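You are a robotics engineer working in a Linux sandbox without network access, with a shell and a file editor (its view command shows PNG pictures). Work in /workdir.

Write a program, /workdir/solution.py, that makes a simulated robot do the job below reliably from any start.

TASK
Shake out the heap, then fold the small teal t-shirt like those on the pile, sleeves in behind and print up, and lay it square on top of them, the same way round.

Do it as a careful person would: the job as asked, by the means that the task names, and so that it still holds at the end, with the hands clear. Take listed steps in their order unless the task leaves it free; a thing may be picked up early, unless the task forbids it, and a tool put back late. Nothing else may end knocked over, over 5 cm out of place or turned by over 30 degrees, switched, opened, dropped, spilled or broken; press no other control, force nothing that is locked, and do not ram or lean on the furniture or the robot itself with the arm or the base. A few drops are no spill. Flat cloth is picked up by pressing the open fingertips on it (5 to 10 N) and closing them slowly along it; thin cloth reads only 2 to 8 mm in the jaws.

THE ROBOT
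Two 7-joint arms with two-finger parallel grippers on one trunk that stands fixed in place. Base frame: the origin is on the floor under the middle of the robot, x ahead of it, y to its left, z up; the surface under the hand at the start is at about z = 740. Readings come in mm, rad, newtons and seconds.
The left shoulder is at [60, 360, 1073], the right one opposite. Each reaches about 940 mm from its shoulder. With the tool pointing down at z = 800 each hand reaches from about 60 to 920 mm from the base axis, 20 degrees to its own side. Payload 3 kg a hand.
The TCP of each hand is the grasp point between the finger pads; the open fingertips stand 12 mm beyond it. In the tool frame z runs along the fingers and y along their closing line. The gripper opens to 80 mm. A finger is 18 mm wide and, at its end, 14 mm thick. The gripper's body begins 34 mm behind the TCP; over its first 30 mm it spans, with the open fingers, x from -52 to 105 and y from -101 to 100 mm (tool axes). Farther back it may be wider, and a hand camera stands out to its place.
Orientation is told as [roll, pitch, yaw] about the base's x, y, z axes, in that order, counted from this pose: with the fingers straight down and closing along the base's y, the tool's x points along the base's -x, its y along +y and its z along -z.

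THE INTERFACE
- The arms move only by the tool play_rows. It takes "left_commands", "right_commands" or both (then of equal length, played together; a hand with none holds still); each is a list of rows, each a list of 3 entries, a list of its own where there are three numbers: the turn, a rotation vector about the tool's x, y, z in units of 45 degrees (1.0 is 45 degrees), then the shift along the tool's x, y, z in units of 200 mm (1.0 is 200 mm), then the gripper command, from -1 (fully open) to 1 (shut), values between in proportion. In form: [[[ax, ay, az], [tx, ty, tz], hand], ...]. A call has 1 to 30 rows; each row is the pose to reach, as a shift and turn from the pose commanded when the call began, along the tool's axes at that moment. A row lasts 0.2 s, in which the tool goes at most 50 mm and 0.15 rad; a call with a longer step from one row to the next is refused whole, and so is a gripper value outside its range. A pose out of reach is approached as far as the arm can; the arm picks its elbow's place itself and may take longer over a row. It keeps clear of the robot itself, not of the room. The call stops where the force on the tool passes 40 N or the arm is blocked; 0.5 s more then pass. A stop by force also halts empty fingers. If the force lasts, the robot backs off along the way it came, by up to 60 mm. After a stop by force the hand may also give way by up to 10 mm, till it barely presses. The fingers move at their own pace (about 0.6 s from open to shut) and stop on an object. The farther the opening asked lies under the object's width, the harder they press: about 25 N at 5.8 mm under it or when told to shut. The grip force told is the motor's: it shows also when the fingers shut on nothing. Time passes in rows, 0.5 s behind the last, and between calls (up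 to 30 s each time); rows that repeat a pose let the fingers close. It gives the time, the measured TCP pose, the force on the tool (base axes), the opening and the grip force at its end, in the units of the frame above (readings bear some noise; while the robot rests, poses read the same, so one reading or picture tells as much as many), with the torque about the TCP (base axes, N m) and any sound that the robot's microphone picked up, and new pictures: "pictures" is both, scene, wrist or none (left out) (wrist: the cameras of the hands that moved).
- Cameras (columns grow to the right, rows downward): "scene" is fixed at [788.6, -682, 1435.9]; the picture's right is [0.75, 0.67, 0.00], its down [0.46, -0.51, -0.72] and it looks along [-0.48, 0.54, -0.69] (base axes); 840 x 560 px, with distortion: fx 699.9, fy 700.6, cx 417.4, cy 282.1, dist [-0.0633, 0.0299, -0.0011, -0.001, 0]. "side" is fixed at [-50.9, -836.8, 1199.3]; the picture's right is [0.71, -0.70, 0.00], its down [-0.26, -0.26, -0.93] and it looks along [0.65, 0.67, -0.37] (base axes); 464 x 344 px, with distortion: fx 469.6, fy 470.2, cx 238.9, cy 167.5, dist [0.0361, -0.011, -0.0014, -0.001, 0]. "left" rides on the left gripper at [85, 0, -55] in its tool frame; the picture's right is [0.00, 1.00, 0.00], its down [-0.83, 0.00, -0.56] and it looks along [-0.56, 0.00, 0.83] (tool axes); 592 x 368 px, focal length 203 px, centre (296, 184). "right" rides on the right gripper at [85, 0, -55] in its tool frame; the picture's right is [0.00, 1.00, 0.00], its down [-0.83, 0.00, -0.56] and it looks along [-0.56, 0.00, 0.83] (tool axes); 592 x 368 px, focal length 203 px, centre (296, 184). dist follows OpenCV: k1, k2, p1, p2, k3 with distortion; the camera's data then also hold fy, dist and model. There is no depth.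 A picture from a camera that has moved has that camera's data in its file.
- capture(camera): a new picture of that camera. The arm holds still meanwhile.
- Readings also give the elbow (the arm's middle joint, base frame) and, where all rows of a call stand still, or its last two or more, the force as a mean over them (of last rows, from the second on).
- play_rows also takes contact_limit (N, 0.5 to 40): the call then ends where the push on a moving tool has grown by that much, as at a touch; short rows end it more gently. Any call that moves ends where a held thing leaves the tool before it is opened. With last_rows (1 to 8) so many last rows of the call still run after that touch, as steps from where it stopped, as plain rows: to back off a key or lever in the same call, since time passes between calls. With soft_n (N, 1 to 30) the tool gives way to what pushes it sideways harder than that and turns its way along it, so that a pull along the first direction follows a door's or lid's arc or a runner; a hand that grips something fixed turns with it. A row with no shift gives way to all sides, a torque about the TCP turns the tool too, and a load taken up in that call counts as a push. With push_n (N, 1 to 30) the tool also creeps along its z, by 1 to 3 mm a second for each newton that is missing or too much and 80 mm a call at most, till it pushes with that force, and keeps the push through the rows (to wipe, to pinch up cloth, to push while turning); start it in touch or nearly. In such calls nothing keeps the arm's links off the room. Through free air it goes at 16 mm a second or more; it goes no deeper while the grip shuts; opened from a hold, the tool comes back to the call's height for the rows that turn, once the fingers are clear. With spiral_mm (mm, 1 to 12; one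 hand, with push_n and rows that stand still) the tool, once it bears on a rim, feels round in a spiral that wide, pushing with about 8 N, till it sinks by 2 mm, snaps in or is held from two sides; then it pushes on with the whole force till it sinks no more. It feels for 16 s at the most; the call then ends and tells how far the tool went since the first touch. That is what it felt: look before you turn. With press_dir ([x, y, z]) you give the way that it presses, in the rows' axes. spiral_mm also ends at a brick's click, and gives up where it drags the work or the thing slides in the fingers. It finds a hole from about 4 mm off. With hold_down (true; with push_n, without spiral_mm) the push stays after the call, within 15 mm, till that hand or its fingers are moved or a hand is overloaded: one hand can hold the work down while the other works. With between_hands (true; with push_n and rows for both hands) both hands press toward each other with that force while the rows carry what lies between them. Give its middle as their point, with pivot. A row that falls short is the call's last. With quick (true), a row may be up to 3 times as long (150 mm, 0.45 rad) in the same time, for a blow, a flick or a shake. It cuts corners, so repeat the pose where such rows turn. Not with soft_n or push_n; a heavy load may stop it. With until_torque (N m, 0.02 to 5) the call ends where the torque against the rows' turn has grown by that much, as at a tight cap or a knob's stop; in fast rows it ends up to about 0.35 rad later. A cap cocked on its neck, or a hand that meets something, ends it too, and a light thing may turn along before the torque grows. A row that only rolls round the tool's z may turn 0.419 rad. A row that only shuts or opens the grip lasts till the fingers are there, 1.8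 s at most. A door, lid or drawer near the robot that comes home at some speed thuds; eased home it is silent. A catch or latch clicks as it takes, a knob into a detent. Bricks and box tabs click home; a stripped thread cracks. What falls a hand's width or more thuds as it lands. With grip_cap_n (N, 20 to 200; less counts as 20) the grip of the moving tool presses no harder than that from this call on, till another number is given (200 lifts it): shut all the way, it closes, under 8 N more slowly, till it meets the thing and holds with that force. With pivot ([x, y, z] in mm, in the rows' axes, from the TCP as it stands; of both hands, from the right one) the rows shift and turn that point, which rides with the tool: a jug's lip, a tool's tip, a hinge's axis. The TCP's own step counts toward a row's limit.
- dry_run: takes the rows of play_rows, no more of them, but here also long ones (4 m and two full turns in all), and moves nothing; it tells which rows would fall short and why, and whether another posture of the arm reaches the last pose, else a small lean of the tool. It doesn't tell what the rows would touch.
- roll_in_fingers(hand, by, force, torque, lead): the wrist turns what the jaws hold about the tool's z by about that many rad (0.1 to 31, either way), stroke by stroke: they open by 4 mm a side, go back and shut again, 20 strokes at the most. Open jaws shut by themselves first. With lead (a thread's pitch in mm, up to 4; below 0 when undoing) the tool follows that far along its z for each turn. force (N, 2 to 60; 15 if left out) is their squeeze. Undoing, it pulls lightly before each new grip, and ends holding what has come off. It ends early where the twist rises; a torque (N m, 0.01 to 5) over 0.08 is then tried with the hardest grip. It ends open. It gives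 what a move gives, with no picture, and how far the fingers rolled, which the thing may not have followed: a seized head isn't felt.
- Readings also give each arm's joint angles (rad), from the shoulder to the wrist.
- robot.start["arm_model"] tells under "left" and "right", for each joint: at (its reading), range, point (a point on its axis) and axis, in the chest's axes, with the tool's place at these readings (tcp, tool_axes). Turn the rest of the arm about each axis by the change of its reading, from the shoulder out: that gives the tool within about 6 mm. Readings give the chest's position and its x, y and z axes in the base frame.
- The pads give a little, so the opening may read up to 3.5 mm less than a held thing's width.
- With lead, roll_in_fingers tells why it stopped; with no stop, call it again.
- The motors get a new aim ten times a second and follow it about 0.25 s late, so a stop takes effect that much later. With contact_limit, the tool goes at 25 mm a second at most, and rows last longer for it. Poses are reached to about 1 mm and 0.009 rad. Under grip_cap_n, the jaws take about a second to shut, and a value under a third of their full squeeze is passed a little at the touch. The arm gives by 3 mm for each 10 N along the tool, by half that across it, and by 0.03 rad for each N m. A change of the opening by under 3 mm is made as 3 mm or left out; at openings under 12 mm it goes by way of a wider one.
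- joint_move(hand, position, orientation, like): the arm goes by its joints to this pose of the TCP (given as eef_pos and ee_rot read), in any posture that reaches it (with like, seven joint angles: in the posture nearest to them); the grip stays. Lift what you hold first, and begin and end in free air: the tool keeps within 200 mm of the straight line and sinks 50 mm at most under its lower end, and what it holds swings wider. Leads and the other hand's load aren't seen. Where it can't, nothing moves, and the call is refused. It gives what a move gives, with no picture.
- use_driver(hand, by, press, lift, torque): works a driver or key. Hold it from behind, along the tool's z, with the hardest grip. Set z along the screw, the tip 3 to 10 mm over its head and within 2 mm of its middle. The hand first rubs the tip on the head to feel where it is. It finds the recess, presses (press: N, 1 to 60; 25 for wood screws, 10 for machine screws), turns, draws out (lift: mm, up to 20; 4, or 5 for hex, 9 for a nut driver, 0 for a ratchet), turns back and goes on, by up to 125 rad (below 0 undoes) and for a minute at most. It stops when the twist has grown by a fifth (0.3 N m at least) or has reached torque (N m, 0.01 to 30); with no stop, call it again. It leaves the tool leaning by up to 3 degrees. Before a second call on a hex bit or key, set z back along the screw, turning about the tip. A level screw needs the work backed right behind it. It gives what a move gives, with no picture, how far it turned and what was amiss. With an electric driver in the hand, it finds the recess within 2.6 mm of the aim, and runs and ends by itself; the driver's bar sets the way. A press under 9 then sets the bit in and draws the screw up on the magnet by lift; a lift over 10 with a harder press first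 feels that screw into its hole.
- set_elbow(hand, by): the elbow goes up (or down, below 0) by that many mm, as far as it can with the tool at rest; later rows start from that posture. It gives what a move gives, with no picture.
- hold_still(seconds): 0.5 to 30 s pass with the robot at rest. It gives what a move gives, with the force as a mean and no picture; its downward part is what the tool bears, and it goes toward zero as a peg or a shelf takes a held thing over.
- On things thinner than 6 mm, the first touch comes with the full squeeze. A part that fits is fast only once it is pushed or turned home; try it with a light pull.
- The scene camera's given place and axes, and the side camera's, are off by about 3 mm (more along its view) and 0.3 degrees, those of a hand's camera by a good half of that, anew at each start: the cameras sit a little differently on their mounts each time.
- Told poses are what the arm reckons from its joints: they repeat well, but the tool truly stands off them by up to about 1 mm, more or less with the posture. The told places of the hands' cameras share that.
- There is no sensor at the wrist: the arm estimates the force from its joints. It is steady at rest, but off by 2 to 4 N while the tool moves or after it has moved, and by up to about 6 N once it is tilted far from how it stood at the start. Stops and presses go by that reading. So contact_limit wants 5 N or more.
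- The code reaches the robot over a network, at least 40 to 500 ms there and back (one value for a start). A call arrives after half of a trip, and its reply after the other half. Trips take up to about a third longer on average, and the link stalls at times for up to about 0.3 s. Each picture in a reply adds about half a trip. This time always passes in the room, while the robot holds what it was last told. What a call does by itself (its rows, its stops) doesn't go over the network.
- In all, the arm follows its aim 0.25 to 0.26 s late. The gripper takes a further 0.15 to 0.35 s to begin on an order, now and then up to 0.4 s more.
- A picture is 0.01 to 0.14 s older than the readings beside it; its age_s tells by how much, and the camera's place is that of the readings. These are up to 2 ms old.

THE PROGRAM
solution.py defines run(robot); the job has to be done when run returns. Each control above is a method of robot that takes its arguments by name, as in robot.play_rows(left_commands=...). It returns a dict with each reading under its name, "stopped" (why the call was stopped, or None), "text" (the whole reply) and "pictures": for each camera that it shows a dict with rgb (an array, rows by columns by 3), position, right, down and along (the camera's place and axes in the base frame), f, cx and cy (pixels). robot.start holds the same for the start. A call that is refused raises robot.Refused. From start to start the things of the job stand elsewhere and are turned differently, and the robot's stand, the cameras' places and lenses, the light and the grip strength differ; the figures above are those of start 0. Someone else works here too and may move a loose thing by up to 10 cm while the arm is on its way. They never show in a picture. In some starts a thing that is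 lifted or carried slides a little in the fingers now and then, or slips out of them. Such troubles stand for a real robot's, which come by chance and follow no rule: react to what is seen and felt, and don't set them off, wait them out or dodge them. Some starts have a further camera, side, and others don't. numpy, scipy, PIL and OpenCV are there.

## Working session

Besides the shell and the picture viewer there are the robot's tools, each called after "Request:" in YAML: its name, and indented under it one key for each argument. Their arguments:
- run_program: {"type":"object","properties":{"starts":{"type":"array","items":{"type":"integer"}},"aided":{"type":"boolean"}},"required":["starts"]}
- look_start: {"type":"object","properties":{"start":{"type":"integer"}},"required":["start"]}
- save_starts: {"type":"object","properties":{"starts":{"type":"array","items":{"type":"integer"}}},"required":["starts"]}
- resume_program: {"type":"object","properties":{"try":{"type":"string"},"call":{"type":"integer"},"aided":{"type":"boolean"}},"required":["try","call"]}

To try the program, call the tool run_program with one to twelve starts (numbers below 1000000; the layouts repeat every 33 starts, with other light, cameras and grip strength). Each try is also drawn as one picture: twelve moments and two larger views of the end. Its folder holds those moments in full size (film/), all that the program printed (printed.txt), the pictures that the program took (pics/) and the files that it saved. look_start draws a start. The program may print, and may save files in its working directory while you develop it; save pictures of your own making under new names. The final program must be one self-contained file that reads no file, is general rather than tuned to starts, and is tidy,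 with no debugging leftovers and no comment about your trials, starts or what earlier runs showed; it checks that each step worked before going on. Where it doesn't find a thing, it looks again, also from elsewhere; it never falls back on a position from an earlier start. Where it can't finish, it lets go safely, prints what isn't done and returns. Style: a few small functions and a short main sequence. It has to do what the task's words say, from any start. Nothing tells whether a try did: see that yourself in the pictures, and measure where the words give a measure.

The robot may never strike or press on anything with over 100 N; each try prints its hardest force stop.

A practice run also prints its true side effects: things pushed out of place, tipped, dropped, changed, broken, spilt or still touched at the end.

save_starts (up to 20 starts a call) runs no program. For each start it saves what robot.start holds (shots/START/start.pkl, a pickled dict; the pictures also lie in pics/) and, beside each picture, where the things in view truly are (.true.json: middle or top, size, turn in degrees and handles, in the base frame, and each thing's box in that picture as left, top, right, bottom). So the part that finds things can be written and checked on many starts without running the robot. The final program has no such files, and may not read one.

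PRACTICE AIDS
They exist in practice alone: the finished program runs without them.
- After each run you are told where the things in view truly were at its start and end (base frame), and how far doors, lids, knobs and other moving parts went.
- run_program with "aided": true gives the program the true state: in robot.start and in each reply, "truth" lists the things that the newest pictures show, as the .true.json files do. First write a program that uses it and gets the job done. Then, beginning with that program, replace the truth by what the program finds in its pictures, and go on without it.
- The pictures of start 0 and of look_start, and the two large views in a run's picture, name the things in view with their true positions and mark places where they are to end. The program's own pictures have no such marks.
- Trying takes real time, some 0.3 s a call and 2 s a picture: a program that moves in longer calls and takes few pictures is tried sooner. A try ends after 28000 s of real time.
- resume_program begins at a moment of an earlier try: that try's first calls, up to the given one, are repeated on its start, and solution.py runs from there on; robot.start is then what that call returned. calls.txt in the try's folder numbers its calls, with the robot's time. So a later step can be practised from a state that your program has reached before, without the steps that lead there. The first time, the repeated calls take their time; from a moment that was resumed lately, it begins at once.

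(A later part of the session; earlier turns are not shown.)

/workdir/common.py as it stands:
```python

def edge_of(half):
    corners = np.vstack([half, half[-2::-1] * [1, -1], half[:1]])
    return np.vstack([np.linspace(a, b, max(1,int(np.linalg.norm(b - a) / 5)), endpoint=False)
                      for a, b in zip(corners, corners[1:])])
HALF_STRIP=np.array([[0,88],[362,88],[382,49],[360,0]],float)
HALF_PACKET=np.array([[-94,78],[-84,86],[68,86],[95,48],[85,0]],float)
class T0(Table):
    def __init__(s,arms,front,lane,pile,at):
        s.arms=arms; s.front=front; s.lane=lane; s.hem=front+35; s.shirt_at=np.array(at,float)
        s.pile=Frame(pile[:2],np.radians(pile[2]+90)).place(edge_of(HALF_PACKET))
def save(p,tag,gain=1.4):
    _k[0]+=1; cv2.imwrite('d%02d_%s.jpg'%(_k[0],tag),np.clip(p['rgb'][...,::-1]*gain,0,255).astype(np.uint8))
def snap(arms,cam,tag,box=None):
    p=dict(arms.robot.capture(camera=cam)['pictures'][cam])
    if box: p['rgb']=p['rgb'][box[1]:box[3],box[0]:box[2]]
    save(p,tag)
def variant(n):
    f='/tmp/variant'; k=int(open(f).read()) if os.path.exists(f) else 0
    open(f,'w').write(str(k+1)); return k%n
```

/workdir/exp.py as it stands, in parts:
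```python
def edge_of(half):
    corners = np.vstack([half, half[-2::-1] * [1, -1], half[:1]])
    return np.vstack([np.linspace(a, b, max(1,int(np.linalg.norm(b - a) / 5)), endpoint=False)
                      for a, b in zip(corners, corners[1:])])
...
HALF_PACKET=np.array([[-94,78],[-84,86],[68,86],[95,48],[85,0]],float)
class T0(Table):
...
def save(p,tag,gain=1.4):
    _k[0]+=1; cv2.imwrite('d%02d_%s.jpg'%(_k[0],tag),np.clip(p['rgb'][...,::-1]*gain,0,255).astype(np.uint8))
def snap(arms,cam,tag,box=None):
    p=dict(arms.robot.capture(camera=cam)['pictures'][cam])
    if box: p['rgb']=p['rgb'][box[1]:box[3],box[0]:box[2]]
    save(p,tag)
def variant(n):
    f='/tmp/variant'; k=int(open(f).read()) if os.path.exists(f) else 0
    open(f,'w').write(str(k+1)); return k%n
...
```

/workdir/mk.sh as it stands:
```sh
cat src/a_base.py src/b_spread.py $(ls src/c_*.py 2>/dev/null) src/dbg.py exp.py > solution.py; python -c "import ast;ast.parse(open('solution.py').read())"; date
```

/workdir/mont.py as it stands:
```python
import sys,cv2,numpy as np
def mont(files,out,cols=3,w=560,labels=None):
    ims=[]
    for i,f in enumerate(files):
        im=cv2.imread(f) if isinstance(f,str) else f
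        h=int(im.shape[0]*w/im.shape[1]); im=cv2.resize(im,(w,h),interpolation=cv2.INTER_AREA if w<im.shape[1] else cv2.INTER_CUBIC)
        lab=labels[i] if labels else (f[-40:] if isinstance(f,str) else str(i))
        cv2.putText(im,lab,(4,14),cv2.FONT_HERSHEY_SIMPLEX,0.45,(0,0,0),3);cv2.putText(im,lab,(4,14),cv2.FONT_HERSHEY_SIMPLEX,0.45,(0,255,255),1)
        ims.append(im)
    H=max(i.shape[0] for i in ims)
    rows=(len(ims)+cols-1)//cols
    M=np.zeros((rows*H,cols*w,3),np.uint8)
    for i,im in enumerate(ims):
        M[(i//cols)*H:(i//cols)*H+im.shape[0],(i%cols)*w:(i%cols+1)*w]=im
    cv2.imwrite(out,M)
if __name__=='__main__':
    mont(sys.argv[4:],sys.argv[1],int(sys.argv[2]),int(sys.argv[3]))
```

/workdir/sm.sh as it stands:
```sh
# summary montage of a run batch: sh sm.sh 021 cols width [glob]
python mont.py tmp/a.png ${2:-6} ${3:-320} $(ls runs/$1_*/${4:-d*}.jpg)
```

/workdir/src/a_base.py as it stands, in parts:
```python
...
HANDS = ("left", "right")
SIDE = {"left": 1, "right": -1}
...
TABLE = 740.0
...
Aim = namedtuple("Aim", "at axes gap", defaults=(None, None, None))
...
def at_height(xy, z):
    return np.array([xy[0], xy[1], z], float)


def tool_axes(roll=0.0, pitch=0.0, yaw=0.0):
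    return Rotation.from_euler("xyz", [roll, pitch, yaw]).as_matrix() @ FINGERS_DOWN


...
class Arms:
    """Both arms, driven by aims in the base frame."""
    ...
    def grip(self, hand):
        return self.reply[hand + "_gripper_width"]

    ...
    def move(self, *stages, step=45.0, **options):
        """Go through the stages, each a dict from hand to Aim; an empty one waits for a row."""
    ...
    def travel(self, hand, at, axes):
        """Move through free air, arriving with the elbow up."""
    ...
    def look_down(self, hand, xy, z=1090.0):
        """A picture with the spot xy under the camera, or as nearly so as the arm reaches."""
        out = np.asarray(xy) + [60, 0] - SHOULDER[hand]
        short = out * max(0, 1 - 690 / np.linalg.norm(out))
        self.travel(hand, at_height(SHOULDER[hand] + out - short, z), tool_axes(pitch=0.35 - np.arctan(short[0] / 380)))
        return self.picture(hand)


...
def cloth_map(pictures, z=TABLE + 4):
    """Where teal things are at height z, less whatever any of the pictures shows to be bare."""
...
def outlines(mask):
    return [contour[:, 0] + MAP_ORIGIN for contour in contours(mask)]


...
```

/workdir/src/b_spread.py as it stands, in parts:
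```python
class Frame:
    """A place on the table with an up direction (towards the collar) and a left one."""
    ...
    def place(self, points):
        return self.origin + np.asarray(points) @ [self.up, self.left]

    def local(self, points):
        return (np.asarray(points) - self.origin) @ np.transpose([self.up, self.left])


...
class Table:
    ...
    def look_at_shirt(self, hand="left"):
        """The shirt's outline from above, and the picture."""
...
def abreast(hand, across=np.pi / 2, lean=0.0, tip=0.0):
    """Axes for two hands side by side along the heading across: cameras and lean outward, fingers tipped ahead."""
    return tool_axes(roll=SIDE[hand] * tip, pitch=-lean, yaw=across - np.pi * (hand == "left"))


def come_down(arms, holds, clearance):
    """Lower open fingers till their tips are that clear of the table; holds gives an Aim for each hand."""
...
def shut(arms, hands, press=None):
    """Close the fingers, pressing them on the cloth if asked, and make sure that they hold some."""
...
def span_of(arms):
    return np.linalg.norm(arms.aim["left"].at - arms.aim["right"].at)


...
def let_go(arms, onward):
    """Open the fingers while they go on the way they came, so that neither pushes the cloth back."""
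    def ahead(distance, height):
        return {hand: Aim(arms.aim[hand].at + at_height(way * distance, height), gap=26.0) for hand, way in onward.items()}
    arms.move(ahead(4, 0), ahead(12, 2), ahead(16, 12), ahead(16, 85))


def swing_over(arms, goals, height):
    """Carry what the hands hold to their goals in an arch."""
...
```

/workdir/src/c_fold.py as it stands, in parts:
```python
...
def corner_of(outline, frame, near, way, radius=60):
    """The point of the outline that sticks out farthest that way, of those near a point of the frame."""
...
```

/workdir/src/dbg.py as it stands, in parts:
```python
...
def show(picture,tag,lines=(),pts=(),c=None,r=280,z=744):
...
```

View /workdir/tmp/a.png

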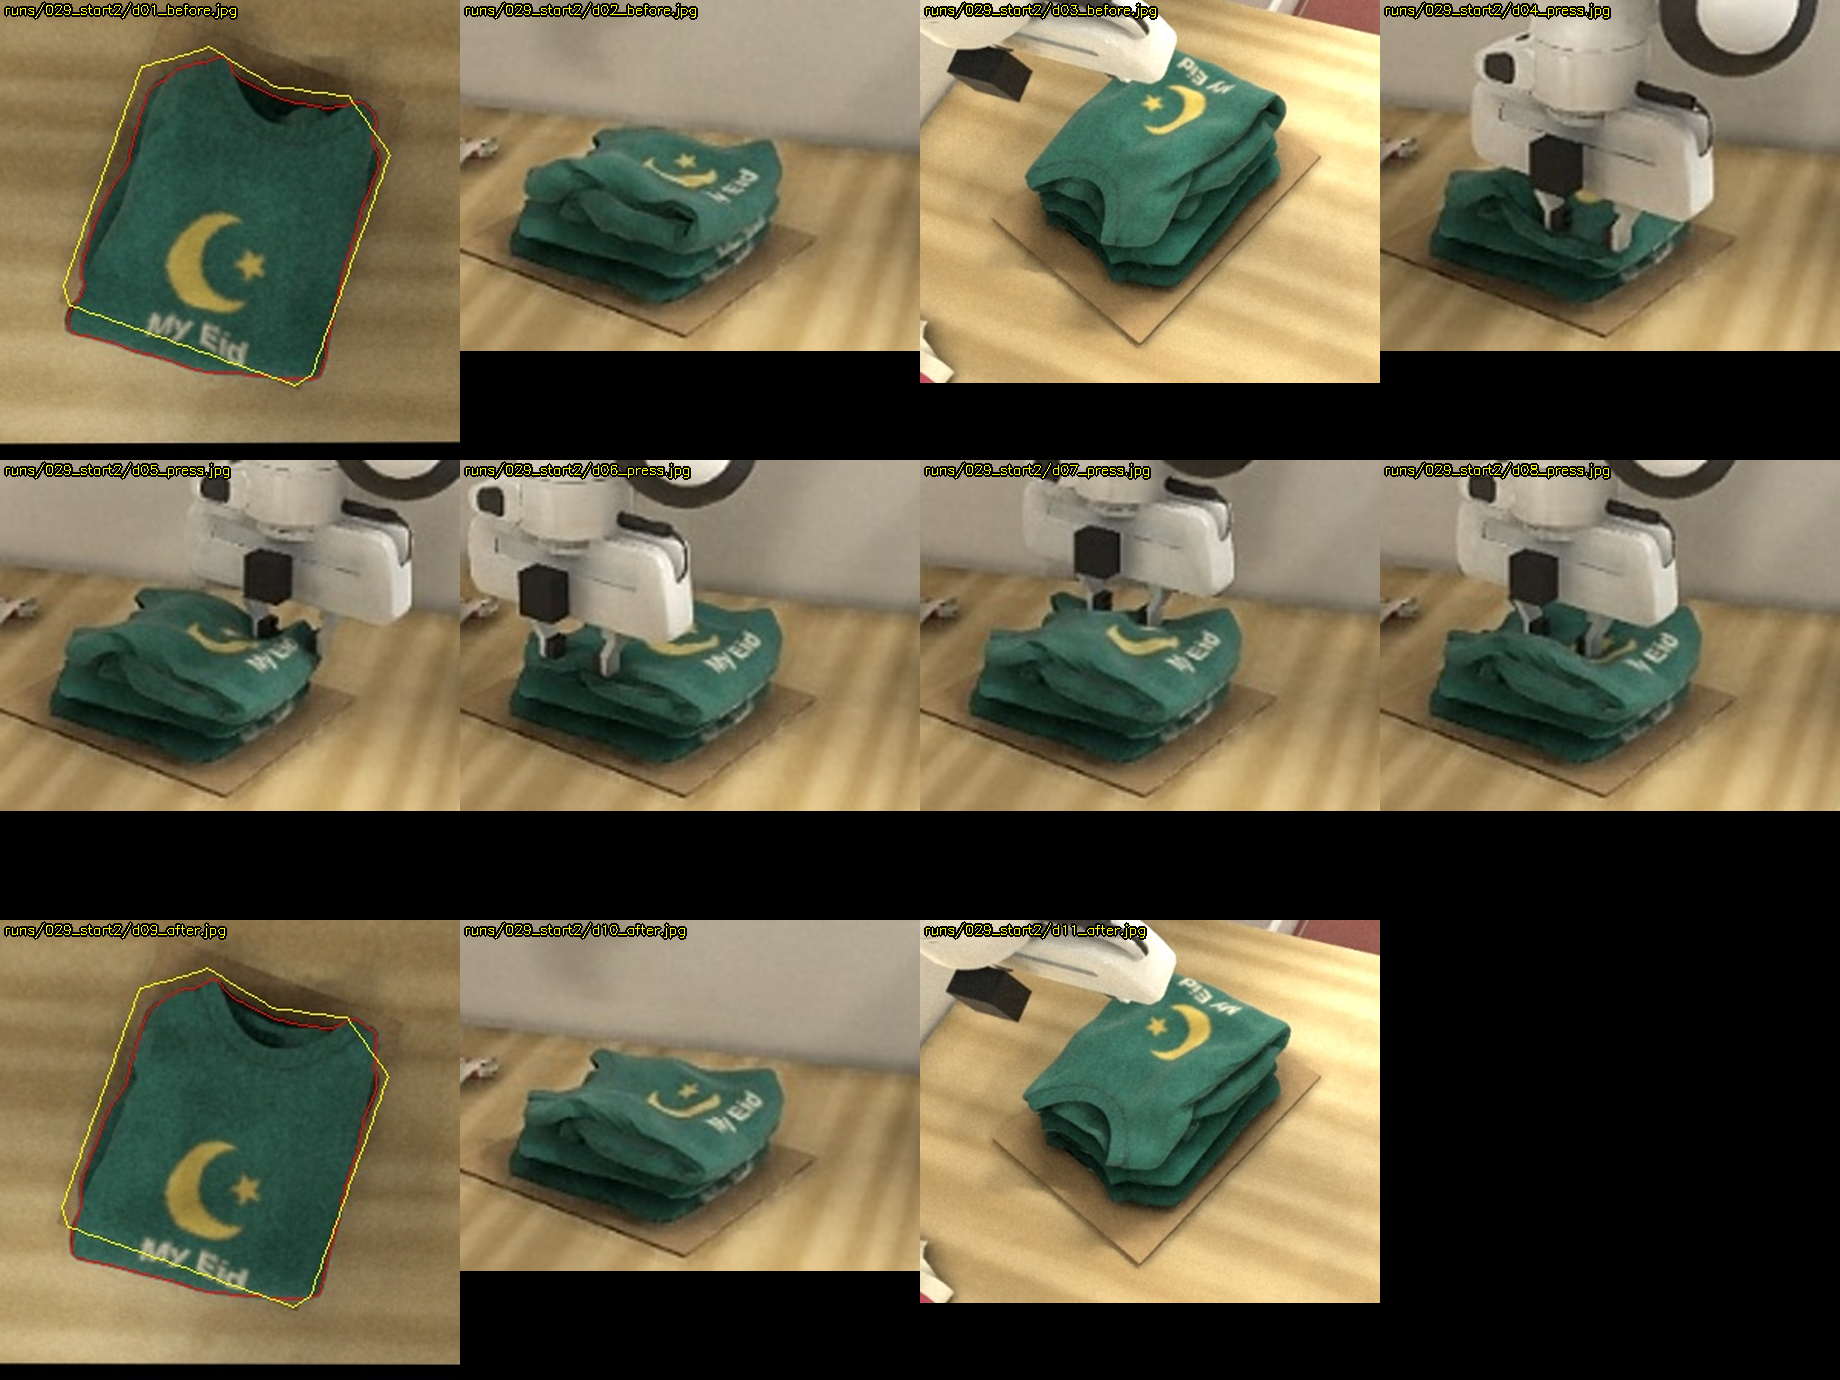

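```bash
cd /workdir; cat > src/c_lay.py <<'E'


def strip_frame(outline, frame):
    """The frame at the near end of a strip, along the middle between its long edges; its half width and length."""
    own = frame.local(outline)
    ups = np.linspace(*np.percentile(own[:, 0], [0, 100]) + [25, -45], 12)
    sides = np.array([np.percentile(own[np.abs(own[:, 0] - up) < 5, 1], [0, 100]) for up in ups])
    slope, offset = np.polyfit(ups, sides.mean(1), 1)
    frame = Frame(frame.place([0, offset]), frame.angle + np.arctan(slope))
    own = frame.local(outline)
    near = np.median(own[(np.abs(own[:, 1]) < 60) & (own[:, 0] < ups[2]), 0])
    return Frame(frame.place([near, 0]), frame.angle), np.median(np.ptp(sides, axis=1)) / 2, own[:, 0].max() - near


def pat(arms, spots):
    """Press the open fingertips on the cloth, spot after spot; each is a dict from hand to Aim."""
    arms.move(*({hand: aim._replace(at=aim.at + [0, 0, height]) for hand, aim in spot.items()}
                for spot in spots for height in (40, 16, 6, 2, 0, 40)))


def press_side_folds(arms, frame, half_width):
    across = frame.angle + np.pi / 2
    spots = [{hand: Aim(at_height(frame.place([up, SIDE[hand] * (half_width - inside)]), TABLE + 13 + clear),
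                        abreast(hand, across, lean=0.25), 34.0) for hand in HANDS}
             for up, inside, clear in ((325, 12, 7), (235, 12, 7), (145, 10, 5), (55, 10, 5))]
    for hand in HANDS:
        arms.travel(hand, spots[0][hand].at + at_height(frame.left * SIDE[hand] * 30, 120), spots[0][hand].axes)
    pat(arms, spots)


def fold_in_half(arms, frame, outline, half_width, end):
    across = frame.angle + np.pi / 2
    corners = {hand: corner_of(outline, frame, [0, SIDE[hand] * half_width], [-1, SIDE[hand]]) for hand in HANDS}
    holds = {hand: Aim(frame.place(corners[hand] + [6, -SIDE[hand] * 8]), abreast(hand, across, 0.25, 0.06), 36.0) for hand in HANDS}
    come_down(arms, holds, 1.0)
    shut(arms, HANDS)
    print("hem", [arms.grip(h) for h in HANDS])
    span = span_of(arms) + 6
    swing_over(arms, {hand: Aim(at_height(frame.place([end, SIDE[hand] * span / 2]), TABLE + 36),
                                abreast(hand, across, 0.25, -0.4)) for hand in HANDS}, 120)
    let_go(arms, {hand: frame.up for hand in HANDS})
    arms.move({hand: Aim(arms.aim[hand].at + [0, SIDE[hand] * 70, 40]) for hand in HANDS})
E
cat > exp2.py <<'E'
def transfer(arms,packet,pile,w=60,inside=20,force=10,tilt2=0.6,zr=812,end=-76,hang=0.0,L=172,over=10):
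    h='right'
    arms.travel('left',np.array([520,560,1050.]),tool_axes())
    spot=packet.place([inside,0]); axes=tool_axes(yaw=packet.angle+np.pi/2)
    arms.travel(h,at_height(spot,880),axes)
    come_down(arms,{h:Aim(spot,axes,w)},7)
    shut(arms,[h],force); print('grip',arms.grip(h),arms.aim[h].at)
    snap(arms,'side','gripped',(0,170,260,344))
    up=[{h:Aim(at_height(packet.place([inside+L*(1-np.cos(a)),0]),755+L*np.sin(a)))} for a in (0.3,0.6,0.9)]
    arms.move(*up,{h:Aim(at_height(packet.place([120,0]),820+L),tool_axes(roll=-hang,yaw=packet.angle+np.pi/2))},{})
    snap(arms,'side','hang',(0,100,260,344))
    s=pile.place([end+L+over,0]); mid=(arms.aim[h].at[:2]+s)/2; yaw=pile.angle-np.pi/2
    arms.move({h:Aim(at_height(mid,825+L),tool_axes(roll=-hang,yaw=(packet.angle+pile.angle)/2))},{h:Aim(at_height(s,815+L),tool_axes(roll=-hang,yaw=yaw))},{},{})
    snap(arms,'side','over',(130,50,400,260))
    path=[{h:Aim(at_height(s-pile.up*(L+over)*np.sin(a),zr+(785+L-zr)*np.cos(a)),tool_axes(roll=-hang-(tilt2-hang)*np.sin(a),yaw=yaw))} for a in np.linspace(0,np.pi/2,7)]
    arms.move(*path[:4],step=25); snap(arms,'side','half',(130,50,400,260))
    arms.move(*path[4:],{},step=25); snap(arms,'side','laid',(130,90,400,260)); print('z',arms.aim[h].axes[:,2],arms.grip(h))
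    let_go(arms,{h:-pile.up})

def judge(arms,pile,tag):
    p=arms.look_down('right',pile.origin,1000)
    o=max(outlines(cloth_map([p],800)),key=area_of); own=pile.local(o); print(own.min(0).round(),own.max(0).round())
    show(p,tag,[o,pile.place(edge_of(HALF_PACKET))],z=800,r=150)
    snap(arms,'side',tag,(170,130,340,260)); snap(arms,'scene',tag,(60,260,420,560))
E
cat > exp3.py <<'E'
@guarded
def run(robot):
    arms=Arms(robot); table=T0(arms,326,60,(575,-331,-109),(570,60))
    outline,picture=table.look_at_shirt()
    frame,hw,length=strip_frame(outline,Frame([378,60],0)); print(frame.origin,frame.angle,hw,length)
    press_side_folds(arms,frame,hw)
    snap(arms,'side','pressed',(0,170,260,344))
    fold_in_half(arms,frame,outline,hw,388)
    table.shirt_at=frame.place([280,0])
    outline,picture=table.look_at_shirt()
    packet,hw,length=strip_frame(outline,Frame(frame.place([190,0]),frame.angle)); print(packet.origin,packet.angle,hw,length)
    show(picture,'packet',[outline],[packet.origin],z=744,r=150)
    snap(arms,'side','packet',(0,170,260,344))
    pile=Frame([576,-330],np.radians(-19.5))
    transfer(arms,packet,pile)
    judge(arms,pile,'end')
E
cat common.py exp2.py exp3.py > exp.py; sh mk.sh
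```

```text
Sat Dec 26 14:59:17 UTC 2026
```

Request:
resume_program:
  try: "015_start2"
  call: 42
  aided: true

```text
start 2: the program ran to its end; ended at 180 s after 38 calls; force stops 0; side effects: none; picture: runs/030_start2/film.png
truly, at the start (base frame, mm): small teal t-shirt middle [627.0, -49.0, 774.0], its own corners (two of the hem, then the upper outer ends) [[723.0, -16.0, 743.0], [631.0, -14.0, 741.0], [557.0, 23.0, 744.0], [661.0, -145.0, 741.0]], the middle of its top edge [532.0, -90.0, 751.0], 23% lying open; folded teal t-shirt middle [575.0, -331.0, 774.0], turned -109.0 degrees; folded teal t-shirt middle [579.0, -328.0, 754.0], turned -111.0 degrees; shirt board middle [581.0, -329.0, 742.0], turned -110.0 degrees
truly, at the end (base frame, mm): small teal t-shirt middle [508.0, -311.0, 787.0], its own corners (two of the hem, then the upper outer ends) [[619.0, -309.0, 796.0], [578.0, -379.0, 801.0], [530.0, -270.0, 794.0], [498.0, -366.0, 807.0]], the middle of its top edge [584.0, -353.0, 805.0], 23% lying open; folded teal t-shirt middle [581.0, -332.0, 774.0], turned -109.0 degrees; folded teal t-shirt middle [583.0, -329.0, 754.0], turned -111.0 degrees; shirt board middle [585.0, -330.0, 742.0], turned -110.0 degrees; flowered tea towel middle [904.0, -441.0, 760.0], its own corners [[1024.0, -444.0, 741.0], [942.0, -388.0, 741.0], [788.0, -488.0, 741.0], [873.0, -387.0, 769.0]], 17% lying open
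  [4] t=114 [577.0, 63.0, 749.0] top 774.0 open 0.5 [[387, 31, 764], [392, 88, 750], [667, 35, 774], [670, 113, 753]]
[374.03177524  58.58967695] 0.010917680342893747 81.0 374.5354937500926
hem [2.6, 2.2]
  [18] t=147 [665.0, 64.0, 753.0] top 774.0 open 0.29 [[780, 32, 742], [771, 98, 742], [681, 25, 763], [665, 114, 751]]
[586.69261811  59.80671805] 0.026028610893870464 88.04661339076192 192.42479834256045
grip 8.5 [608.2  61.2 759.5]
  [24] t=159 [649.0, 65.0, 752.0] top 776.0 open 0.25 [[759, 31, 742], [752, 98, 742], [659, 28, 761], [649, 114, 750]]
  [26] t=162 [715.0, 62.0, 924.0] top 999.0 open 0.11 [[734, 22, 821], [722, 83, 818], [725, 25, 916], [714, 110, 913]]
  [30] t=171 [567.0, -330.0, 854.0] top 923.0 open 0.13 [[638, -311, 790], [606, -379, 792], [565, -287, 839], [551, -373, 841]]
  [32] t=173 [527.0, -317.0, 801.0] top 835.0 open 0.18 [[625, -313, 792], [586, -381, 796], [540, -277, 792], [513, -367, 804]]
z [-0.53225542  0.18848153 -0.82533561] 7.4
  [36] t=179 [508.0, -311.0, 787.0] top 819.0 open 0.23 [[619, -309, 796], [578, -379, 801], [530, -270, 794], [498, -366, 807]]
[-123.  -91.] [93. 77.]
```

```bash
cd /workdir; sh sm.sh 030 4 460
```

```text
(no output)
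```

View /workdir/tmp/a.png

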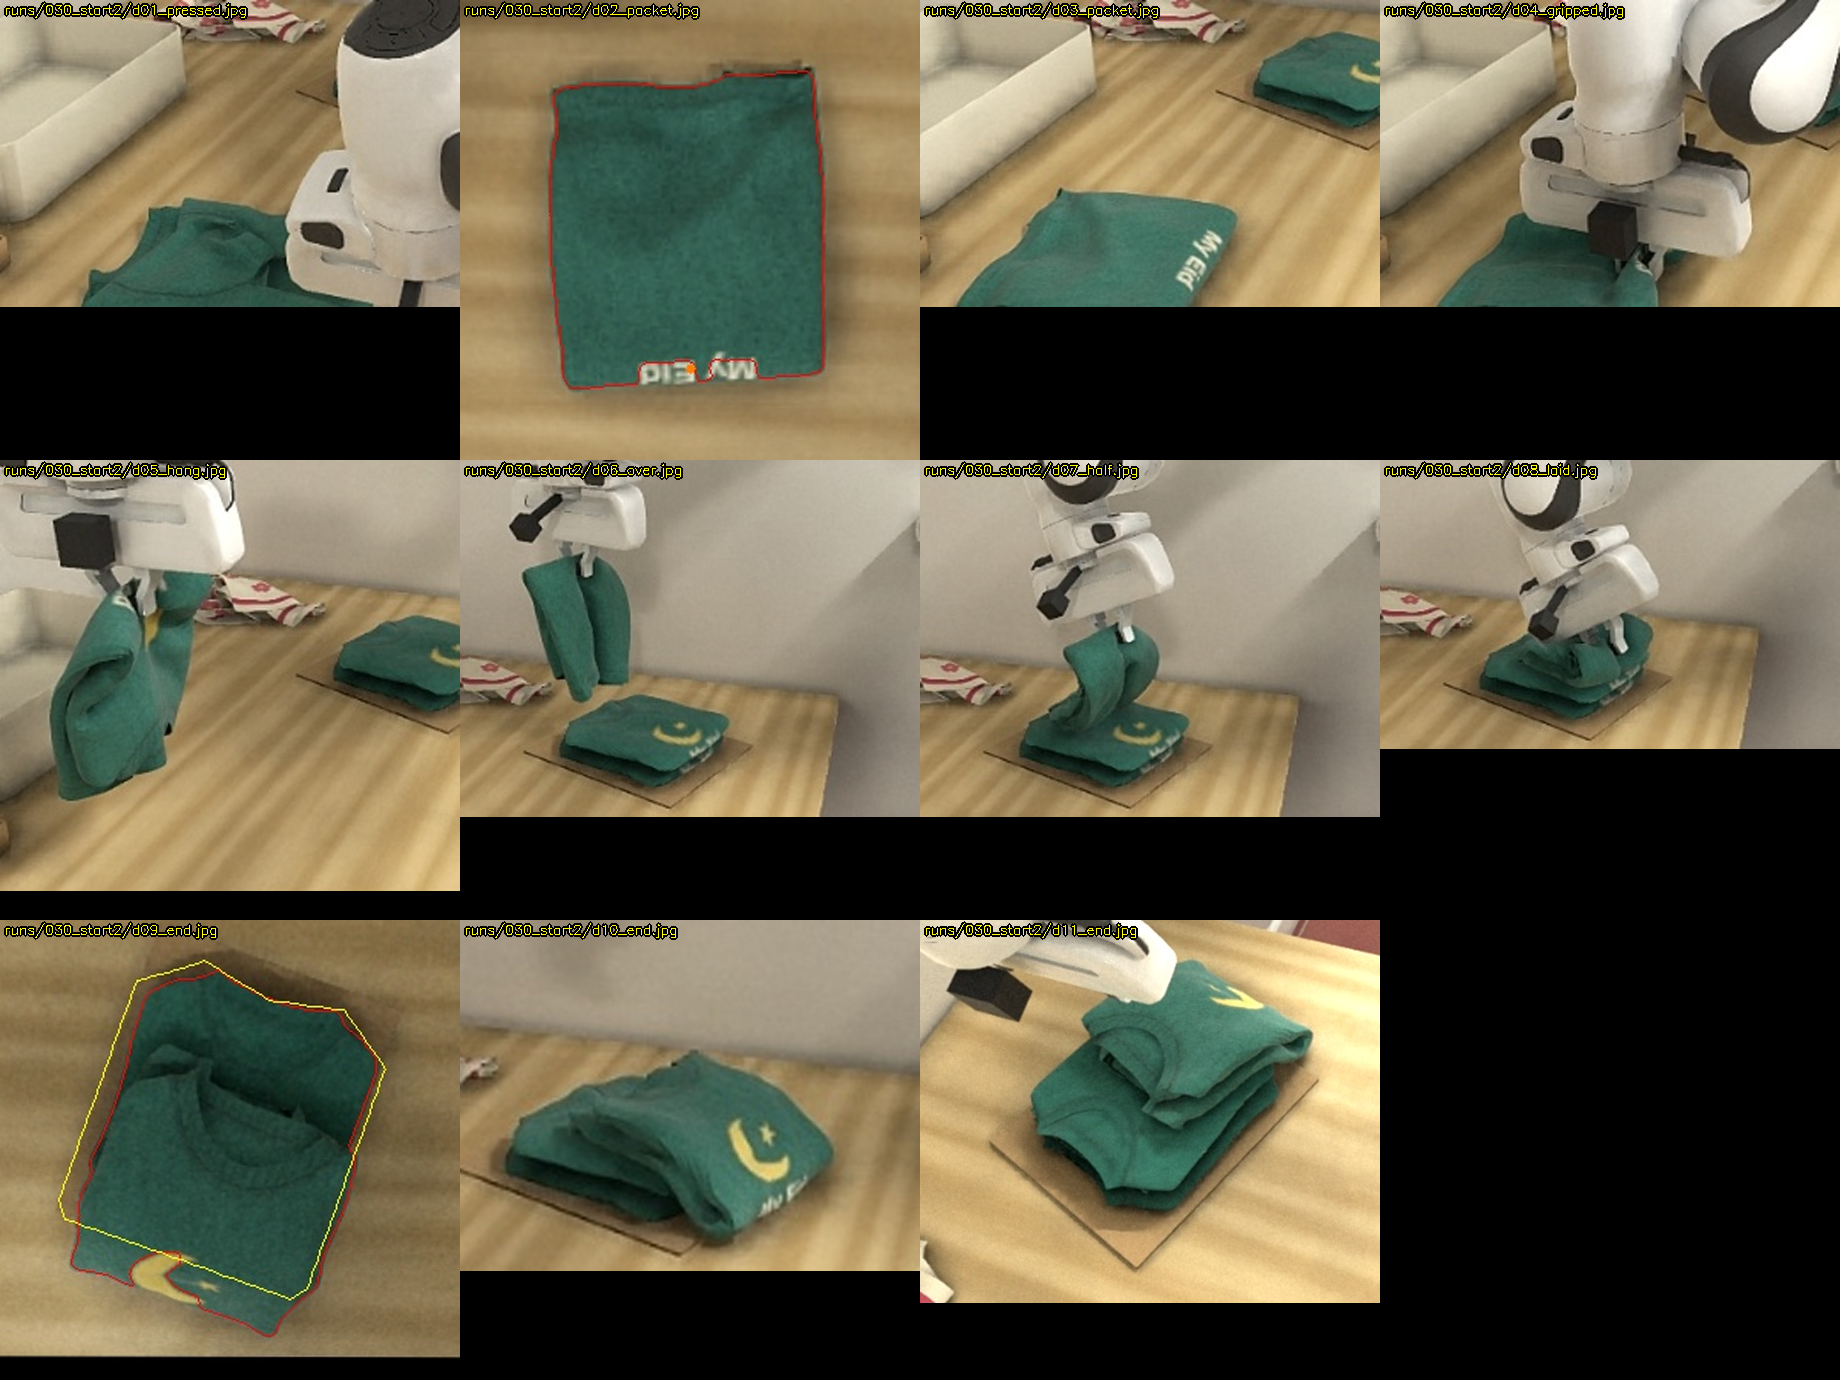

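```bash
cd /workdir; cat > exp2.py <<'E'
def transfer(arms,packet,pile,w=60,inside=20,force=10,tilt2=0.6,zr=812,end=-70,hang=0.0,L=172,over=10,gap=30,on=0):
    h='right'
    arms.travel('left',np.array([520,560,1050.]),tool_axes())
    spot=packet.place([inside,0]); axes=tool_axes(yaw=packet.angle+np.pi/2)
    arms.travel(h,at_height(spot,880),axes)
    come_down(arms,{h:Aim(spot,axes,w)},7)
    shut(arms,[h],force); print('grip',arms.grip(h),arms.aim[h].at)
    snap(arms,'right','gripped',(120,60,470,368))
    up=[{h:Aim(at_height(packet.place([inside+L*(1-np.cos(a)),0]),755+L*np.sin(a)))} for a in (0.3,0.6,0.9)]
    arms.move(*up,{h:Aim(at_height(packet.place([120,0]),820+L),tool_axes(roll=-hang,yaw=packet.angle+np.pi/2))},{})
    snap(arms,'side','hang',(20,100,220,300))
    s=pile.place([end+L+over,0]); mid=(arms.aim[h].at[:2]+s)/2; yaw=pile.angle-np.pi/2
    arms.move({h:Aim(at_height(mid,825+L),tool_axes(roll=-hang,yaw=(packet.angle+pile.angle)/2))},{h:Aim(at_height(s,815+L),tool_axes(roll=-hang,yaw=yaw))},{},{})
    arms.travel('left',at_height(pile.place([-10,230]),850),abreast('left',pile.angle+np.pi/2,lean=0.75))
    B=(150,0,442,250)
    snap(arms,'left','over',B)
    path=[{h:Aim(at_height(s-pile.up*(L+over)*np.sin(a),zr+(785+L-zr)*np.cos(a)),tool_axes(roll=-hang-(tilt2-hang)*np.sin(a),yaw=yaw))} for a in np.linspace(0,np.pi/2,7)]
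    arms.move(*path[:4],step=25); snap(arms,'left','half',B)
    arms.move(*path[4:],{},step=25); snap(arms,'left','laid',B); print(arms.grip(h))
    arms.move({h:Aim(arms.aim[h].at+at_height(-pile.up*on,3),gap=gap)},{},{}); snap(arms,'left','open',B)
    back=-arms.aim[h].axes[:,2]
    arms.move({h:Aim(arms.aim[h].at+back*25)},{h:Aim(arms.aim[h].at+back*90)},step=25); snap(arms,'left','away',B)
    arms.travel('left',np.array([520,560,1050.]),tool_axes())

def judge(arms,pile,tag):
    p=arms.look_down('right',pile.origin,1000)
    o=max(outlines(cloth_map([p],800)),key=area_of); own=pile.local(o); print(own.min(0).round(),own.max(0).round())
    show(p,tag,[o,pile.place(edge_of(HALF_PACKET))],z=800,r=150)
    snap(arms,'scene',tag,(60,260,420,560))
E
cat > exp3.py <<'E'
@guarded
def run(robot):
    arms=Arms(robot); table=T0(arms,326,60,(575,-331,-109),(570,60))
    packet=Frame([577,60],0.026); pile=Frame([576,-330],np.radians(-19.5))
    V=[dict(w=60,inside=20),dict(w=50,inside=38,end=-35,L=140),dict(w=72,inside=12)][variant(3)]; print(V)
    transfer(arms,packet,pile,**V)
    judge(arms,pile,'end')
E
cat common.py exp2.py exp3.py > exp.py; rm /tmp/variant; sh mk.sh; sed -n 58,62p runs/030_start2/calls.txt
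```

```text
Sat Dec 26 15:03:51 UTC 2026
58 145.6 s joint_move
59 147.1 s play_rows
60 147.2 s capture
61 147.4 s capture
62 150.6 s joint_move
```

Request:
resume_program:
  try: "030_start2"
  call: 60
  aided: true

```text
start 2: the program ran to its end; ended at 186 s after 23 calls; force stops 0; side effects: none; picture: runs/031_start2/film.png
truly, at the start (base frame, mm): small teal t-shirt middle [627.0, -49.0, 774.0], its own corners (two of the hem, then the upper outer ends) [[723.0, -16.0, 743.0], [631.0, -14.0, 741.0], [557.0, 23.0, 744.0], [661.0, -145.0, 741.0]], the middle of its top edge [532.0, -90.0, 751.0], 23% lying open; folded teal t-shirt middle [575.0, -331.0, 774.0], turned -109.0 degrees; folded teal t-shirt middle [579.0, -328.0, 754.0], turned -111.0 degrees; shirt board middle [581.0, -329.0, 742.0], turned -110.0 degrees
truly, at the end (base frame, mm): small teal t-shirt middle [530.0, -318.0, 797.0], its own corners (two of the hem, then the upper outer ends) [[637.0, -323.0, 794.0], [611.0, -384.0, 799.0], [555.0, -282.0, 793.0], [525.0, -371.0, 810.0]], the middle of its top edge [614.0, -364.0, 800.0], 25% lying open; folded teal t-shirt middle [580.0, -332.0, 774.0], turned -109.0 degrees; folded teal t-shirt middle [582.0, -329.0, 754.0], turned -111.0 degrees; shirt board middle [584.0, -330.0, 742.0], turned -110.0 degrees; flowered tea towel middle [904.0, -441.0, 760.0], its own corners [[1024.0, -444.0, 741.0], [942.0, -388.0, 741.0], [788.0, -488.0, 741.0], [873.0, -387.0, 769.0]], 17% lying open
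{'w': 60, 'inside': 20}
grip 7.8 [598.3  61.3 759.7]
  [5] t=158 [647.0, 64.0, 752.0] top 777.0 open 0.26 [[758, 31, 742], [751, 97, 742], [658, 28, 762], [648, 114, 751]]
  [7] t=161 [704.0, 60.0, 917.0] top 998.0 open 0.1 [[720, 26, 812], [704, 83, 812], [720, 22, 911], [702, 108, 905]]
  [10] t=170 [678.0, -367.0, 907.0] top 993.0 open 0.11 [[672, -341, 800], [667, -388, 804], [681, -326, 897], [662, -408, 897]]
  [12] t=172 [573.0, -334.0, 848.0] top 920.0 open 0.14 [[643, -328, 790], [622, -403, 798], [572, -292, 828], [556, -374, 835]]
  [14] t=175 [538.0, -321.0, 799.0] top 838.0 open 0.2 [[634, -324, 792], [610, -381, 798], [552, -284, 792], [525, -368, 807]]
6.3
  [18] t=178 [530.0, -318.0, 797.0] top 825.0 open 0.25 [[637, -323, 794], [611, -384, 799], [555, -282, 793], [525, -371, 810]]
[-130.  -89.] [92. 80.]
```

Request:
resume_program:
  try: "030_start2"
  call: 60
  aided: true

```text
start 2: the program ran to its end; ended at 186 s after 23 calls; force stops 0; side effects: none; picture: runs/032_start2/film.png
truly, at the start (base frame, mm): small teal t-shirt middle [627.0, -49.0, 774.0], its own corners (two of the hem, then the upper outer ends) [[723.0, -16.0, 743.0], [631.0, -14.0, 741.0], [557.0, 23.0, 744.0], [661.0, -145.0, 741.0]], the middle of its top edge [532.0, -90.0, 751.0], 23% lying open; folded teal t-shirt middle [575.0, -331.0, 774.0], turned -109.0 degrees; folded teal t-shirt middle [579.0, -328.0, 754.0], turned -111.0 degrees; shirt board middle [581.0, -329.0, 742.0], turned -110.0 degrees
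truly, at the end (base frame, mm): small teal t-shirt middle [559.0, -329.0, 804.0], its own corners (two of the hem, then the upper outer ends) [[663.0, -317.0, 796.0], [623.0, -391.0, 801.0], [579.0, -288.0, 794.0], [544.0, -382.0, 805.0]], the middle of its top edge [630.0, -374.0, 798.0], 20% lying open; folded teal t-shirt middle [576.0, -331.0, 774.0], turned -109.0 degrees; folded teal t-shirt middle [579.0, -328.0, 754.0], turned -111.0 degrees; shirt board middle [582.0, -329.0, 742.0], turned -110.0 degrees; flowered tea towel middle [904.0, -441.0, 760.0], its own corners [[1024.0, -444.0, 741.0], [942.0, -388.0, 741.0], [788.0, -488.0, 741.0], [873.0, -387.0, 769.0]], 17% lying open
{'w': 50, 'inside': 38, 'end': -35, 'L': 140}
grip 8.5 [617.4  62.7 760. ]
  [5] t=159 [657.0, 65.0, 752.0] top 776.0 open 0.25 [[767, 34, 742], [761, 98, 742], [666, 28, 760], [659, 114, 750]]
  [7] t=161 [704.0, 62.0, 895.0] top 962.0 open 0.12 [[726, 20, 794], [716, 95, 793], [712, 19, 891], [704, 113, 885]]
  [10] t=170 [678.0, -368.0, 886.0] top 956.0 open 0.11 [[693, -334, 781], [655, -380, 788], [689, -327, 877], [653, -408, 874]]
  [12] t=172 [594.0, -342.0, 838.0] top 894.0 open 0.15 [[681, -319, 790], [640, -399, 796], [600, -296, 819], [571, -387, 822]]
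  [14] t=175 [561.0, -330.0, 800.0] top 838.0 open 0.18 [[661, -318, 796], [621, -388, 800], [577, -288, 792], [545, -381, 800]]
7.0
  [18] t=178 [559.0, -329.0, 804.0] top 852.0 open 0.2 [[663, -317, 796], [623, -391, 801], [579, -288, 794], [544, -382, 805]]
[-87. -91.] [88. 84.]
```

Request:
resume_program:
  try: "030_start2"
  call: 60
  aided: true

```text
start 2: the program ran to its end; ended at 187 s after 23 calls; force stops 0; side effects: none; picture: runs/033_start2/film.png
truly, at the start (base frame, mm): small teal t-shirt middle [627.0, -49.0, 774.0], its own corners (two of the hem, then the upper outer ends) [[723.0, -16.0, 743.0], [631.0, -14.0, 741.0], [557.0, 23.0, 744.0], [661.0, -145.0, 741.0]], the middle of its top edge [532.0, -90.0, 751.0], 23% lying open; folded teal t-shirt middle [575.0, -331.0, 774.0], turned -109.0 degrees; folded teal t-shirt middle [579.0, -328.0, 754.0], turned -111.0 degrees; shirt board middle [581.0, -329.0, 742.0], turned -110.0 degrees
truly, at the end (base frame, mm): small teal t-shirt middle [533.0, -314.0, 794.0], its own corners (two of the hem, then the upper outer ends) [[639.0, -301.0, 795.0], [621.0, -374.0, 799.0], [558.0, -271.0, 794.0], [533.0, -367.0, 806.0]], the middle of its top edge [616.0, -347.0, 799.0], 25% lying open; folded teal t-shirt middle [585.0, -333.0, 774.0], turned -108.0 degrees; folded teal t-shirt middle [588.0, -331.0, 754.0], turned -111.0 degrees; shirt board middle [585.0, -330.0, 742.0], turned -110.0 degrees; flowered tea towel middle [904.0, -441.0, 760.0], its own corners [[1024.0, -444.0, 741.0], [942.0, -388.0, 741.0], [788.0, -488.0, 741.0], [873.0, -387.0, 769.0]], 17% lying open
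{'w': 72, 'inside': 12}
grip 8.9 [590.6  61.1 759.9]
  [5] t=159 [641.0, 64.0, 752.0] top 779.0 open 0.26 [[752, 32, 742], [745, 97, 742], [652, 27, 762], [642, 114, 751]]
  [7] t=162 [706.0, 61.0, 917.0] top 998.0 open 0.1 [[727, 15, 813], [704, 83, 809], [719, 19, 909], [703, 108, 902]]
  [12] t=173 [576.0, -327.0, 850.0] top 920.0 open 0.14 [[649, -305, 789], [634, -389, 796], [579, -282, 834], [565, -370, 833]]
  [14] t=175 [538.0, -315.0, 799.0] top 838.0 open 0.19 [[635, -302, 796], [616, -371, 798], [554, -272, 793], [531, -362, 805]]
6.3
  [16] t=177 [538.0, -314.0, 801.0] top 846.0 open 0.2 [[636, -300, 795], [617, -371, 799], [556, -272, 794], [535, -365, 805]]
  [18] t=178 [533.0, -314.0, 794.0] top 820.0 open 0.25 [[639, -301, 795], [621, -374, 799], [557, -271, 794], [533, -367, 806]]
[-125.  -85.] [97. 82.]
```

```bash
cd /workdir; python mont.py tmp/a.png 9 220 $(ls runs/03[123]_*/d*.jpg)
```

```text
(no output)
```

View /workdir/tmp/a.png

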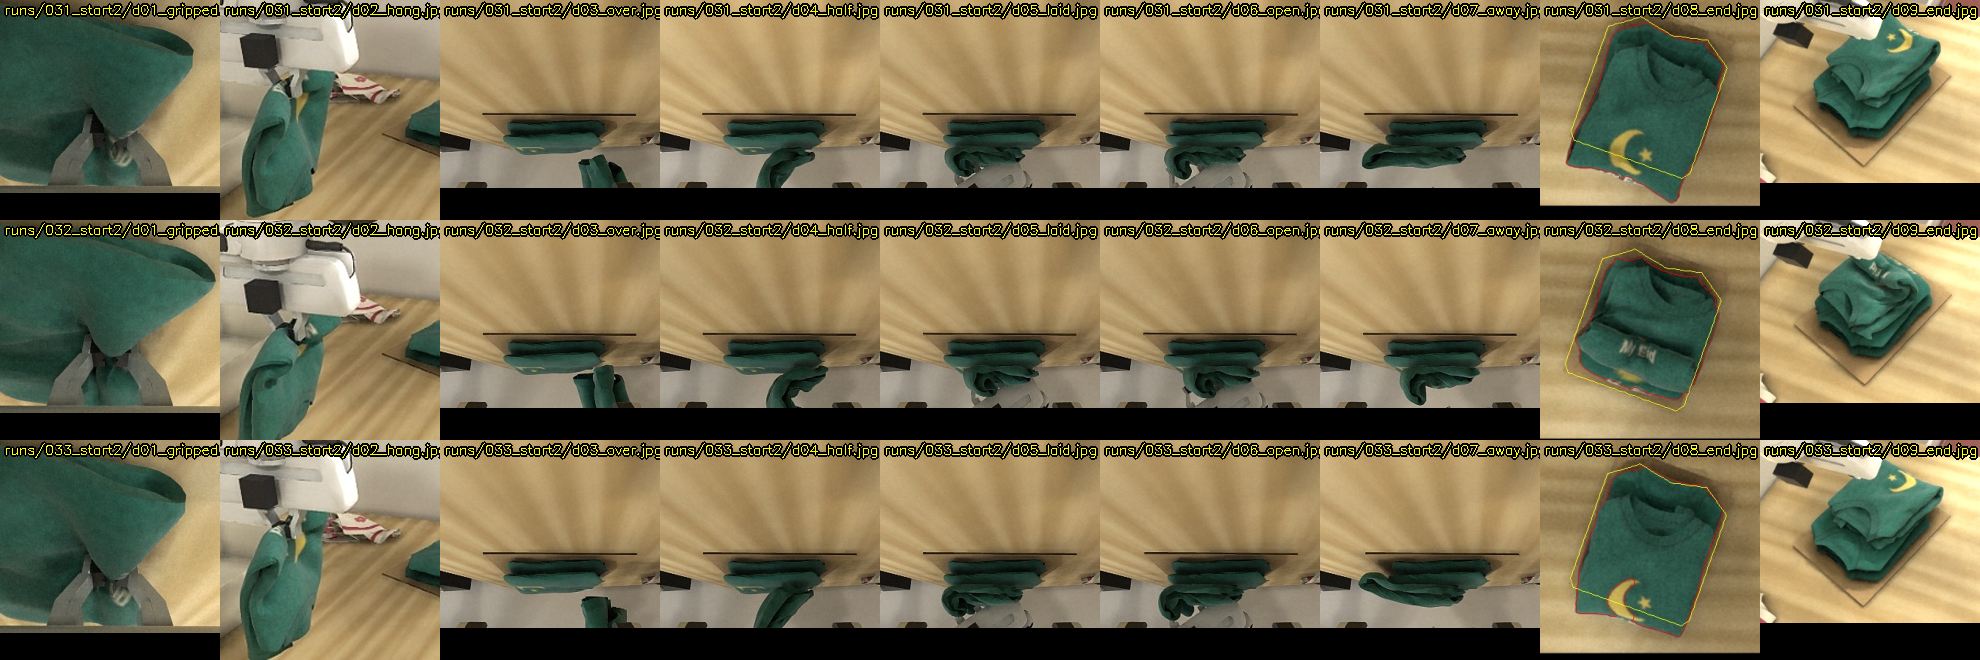

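```bash
cd /workdir; python - <<'E'
import cv2,glob
from mont import mont
ims=[];L=[]
for r in ('031','033'):
    for f in sorted(glob.glob(f'runs/{r}_start2/pics/*_left.png'))[-5:]:
        im=cv2.imread(f)[130:340,190:400][::-1,::-1]; ims.append(cv2.convertScaleAbs(im,alpha=1.6)); L.append(f[5:])
mont(ims,'tmp/a.png',5,400,L)
E
```

```text
(no output)
```

View /workdir/tmp/a.png

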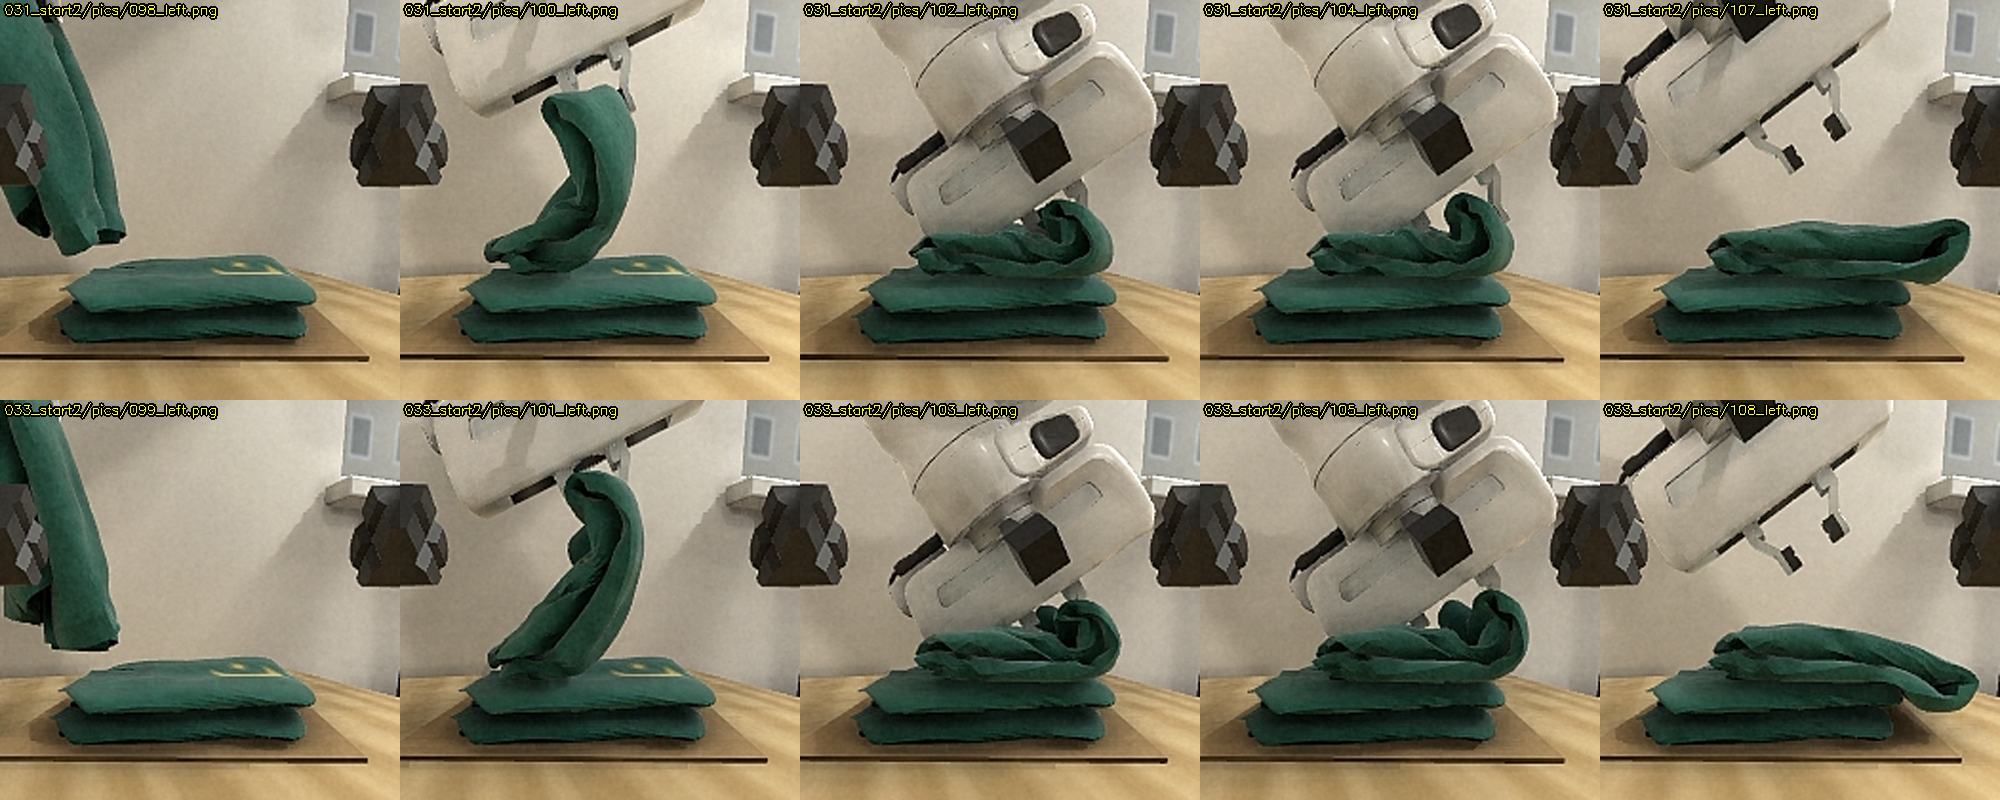

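```bash
cd /workdir; sed -i 's/tool_axes(roll=-hang-(tilt2-hang)\*np.sin(a),yaw=yaw)/tool_axes(roll=-hang+(tilt2+hang)*np.sin(a),yaw=yaw)/; s/B=(150,0,442,250)/B=(190,130,400,340)/' exp2.py
python - <<'E'
s=open('/workdir/common.py').read()
s=s.replace("    save(p,tag)\ndef variant","    if cam=='left' and box: p['rgb']=p['rgb'][::-1,::-1]\n    save(p,tag)\ndef variant")
open('/workdir/common.py','w').write(s)
E
cat > exp3.py <<'E'
@guarded
def run(robot):
    arms=Arms(robot); table=T0(arms,326,60,(575,-331,-109),(570,60))
    packet=Frame([577,60],0.026); pile=Frame([576,-330],np.radians(-19.5))
    V=[dict(w=60,inside=20,end=-52,tilt2=0.5,L=160),dict(w=52,inside=14,end=-62,tilt2=0.5,L=168),dict(w=64,inside=26,end=-45,tilt2=0.5,L=152)][variant(3)]; print(V)
    transfer(arms,packet,pile,**V)
    judge(arms,pile,'end')
E
cat common.py exp2.py exp3.py > exp.py; rm /tmp/variant; sh mk.sh
```

```text
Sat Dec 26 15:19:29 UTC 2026
```

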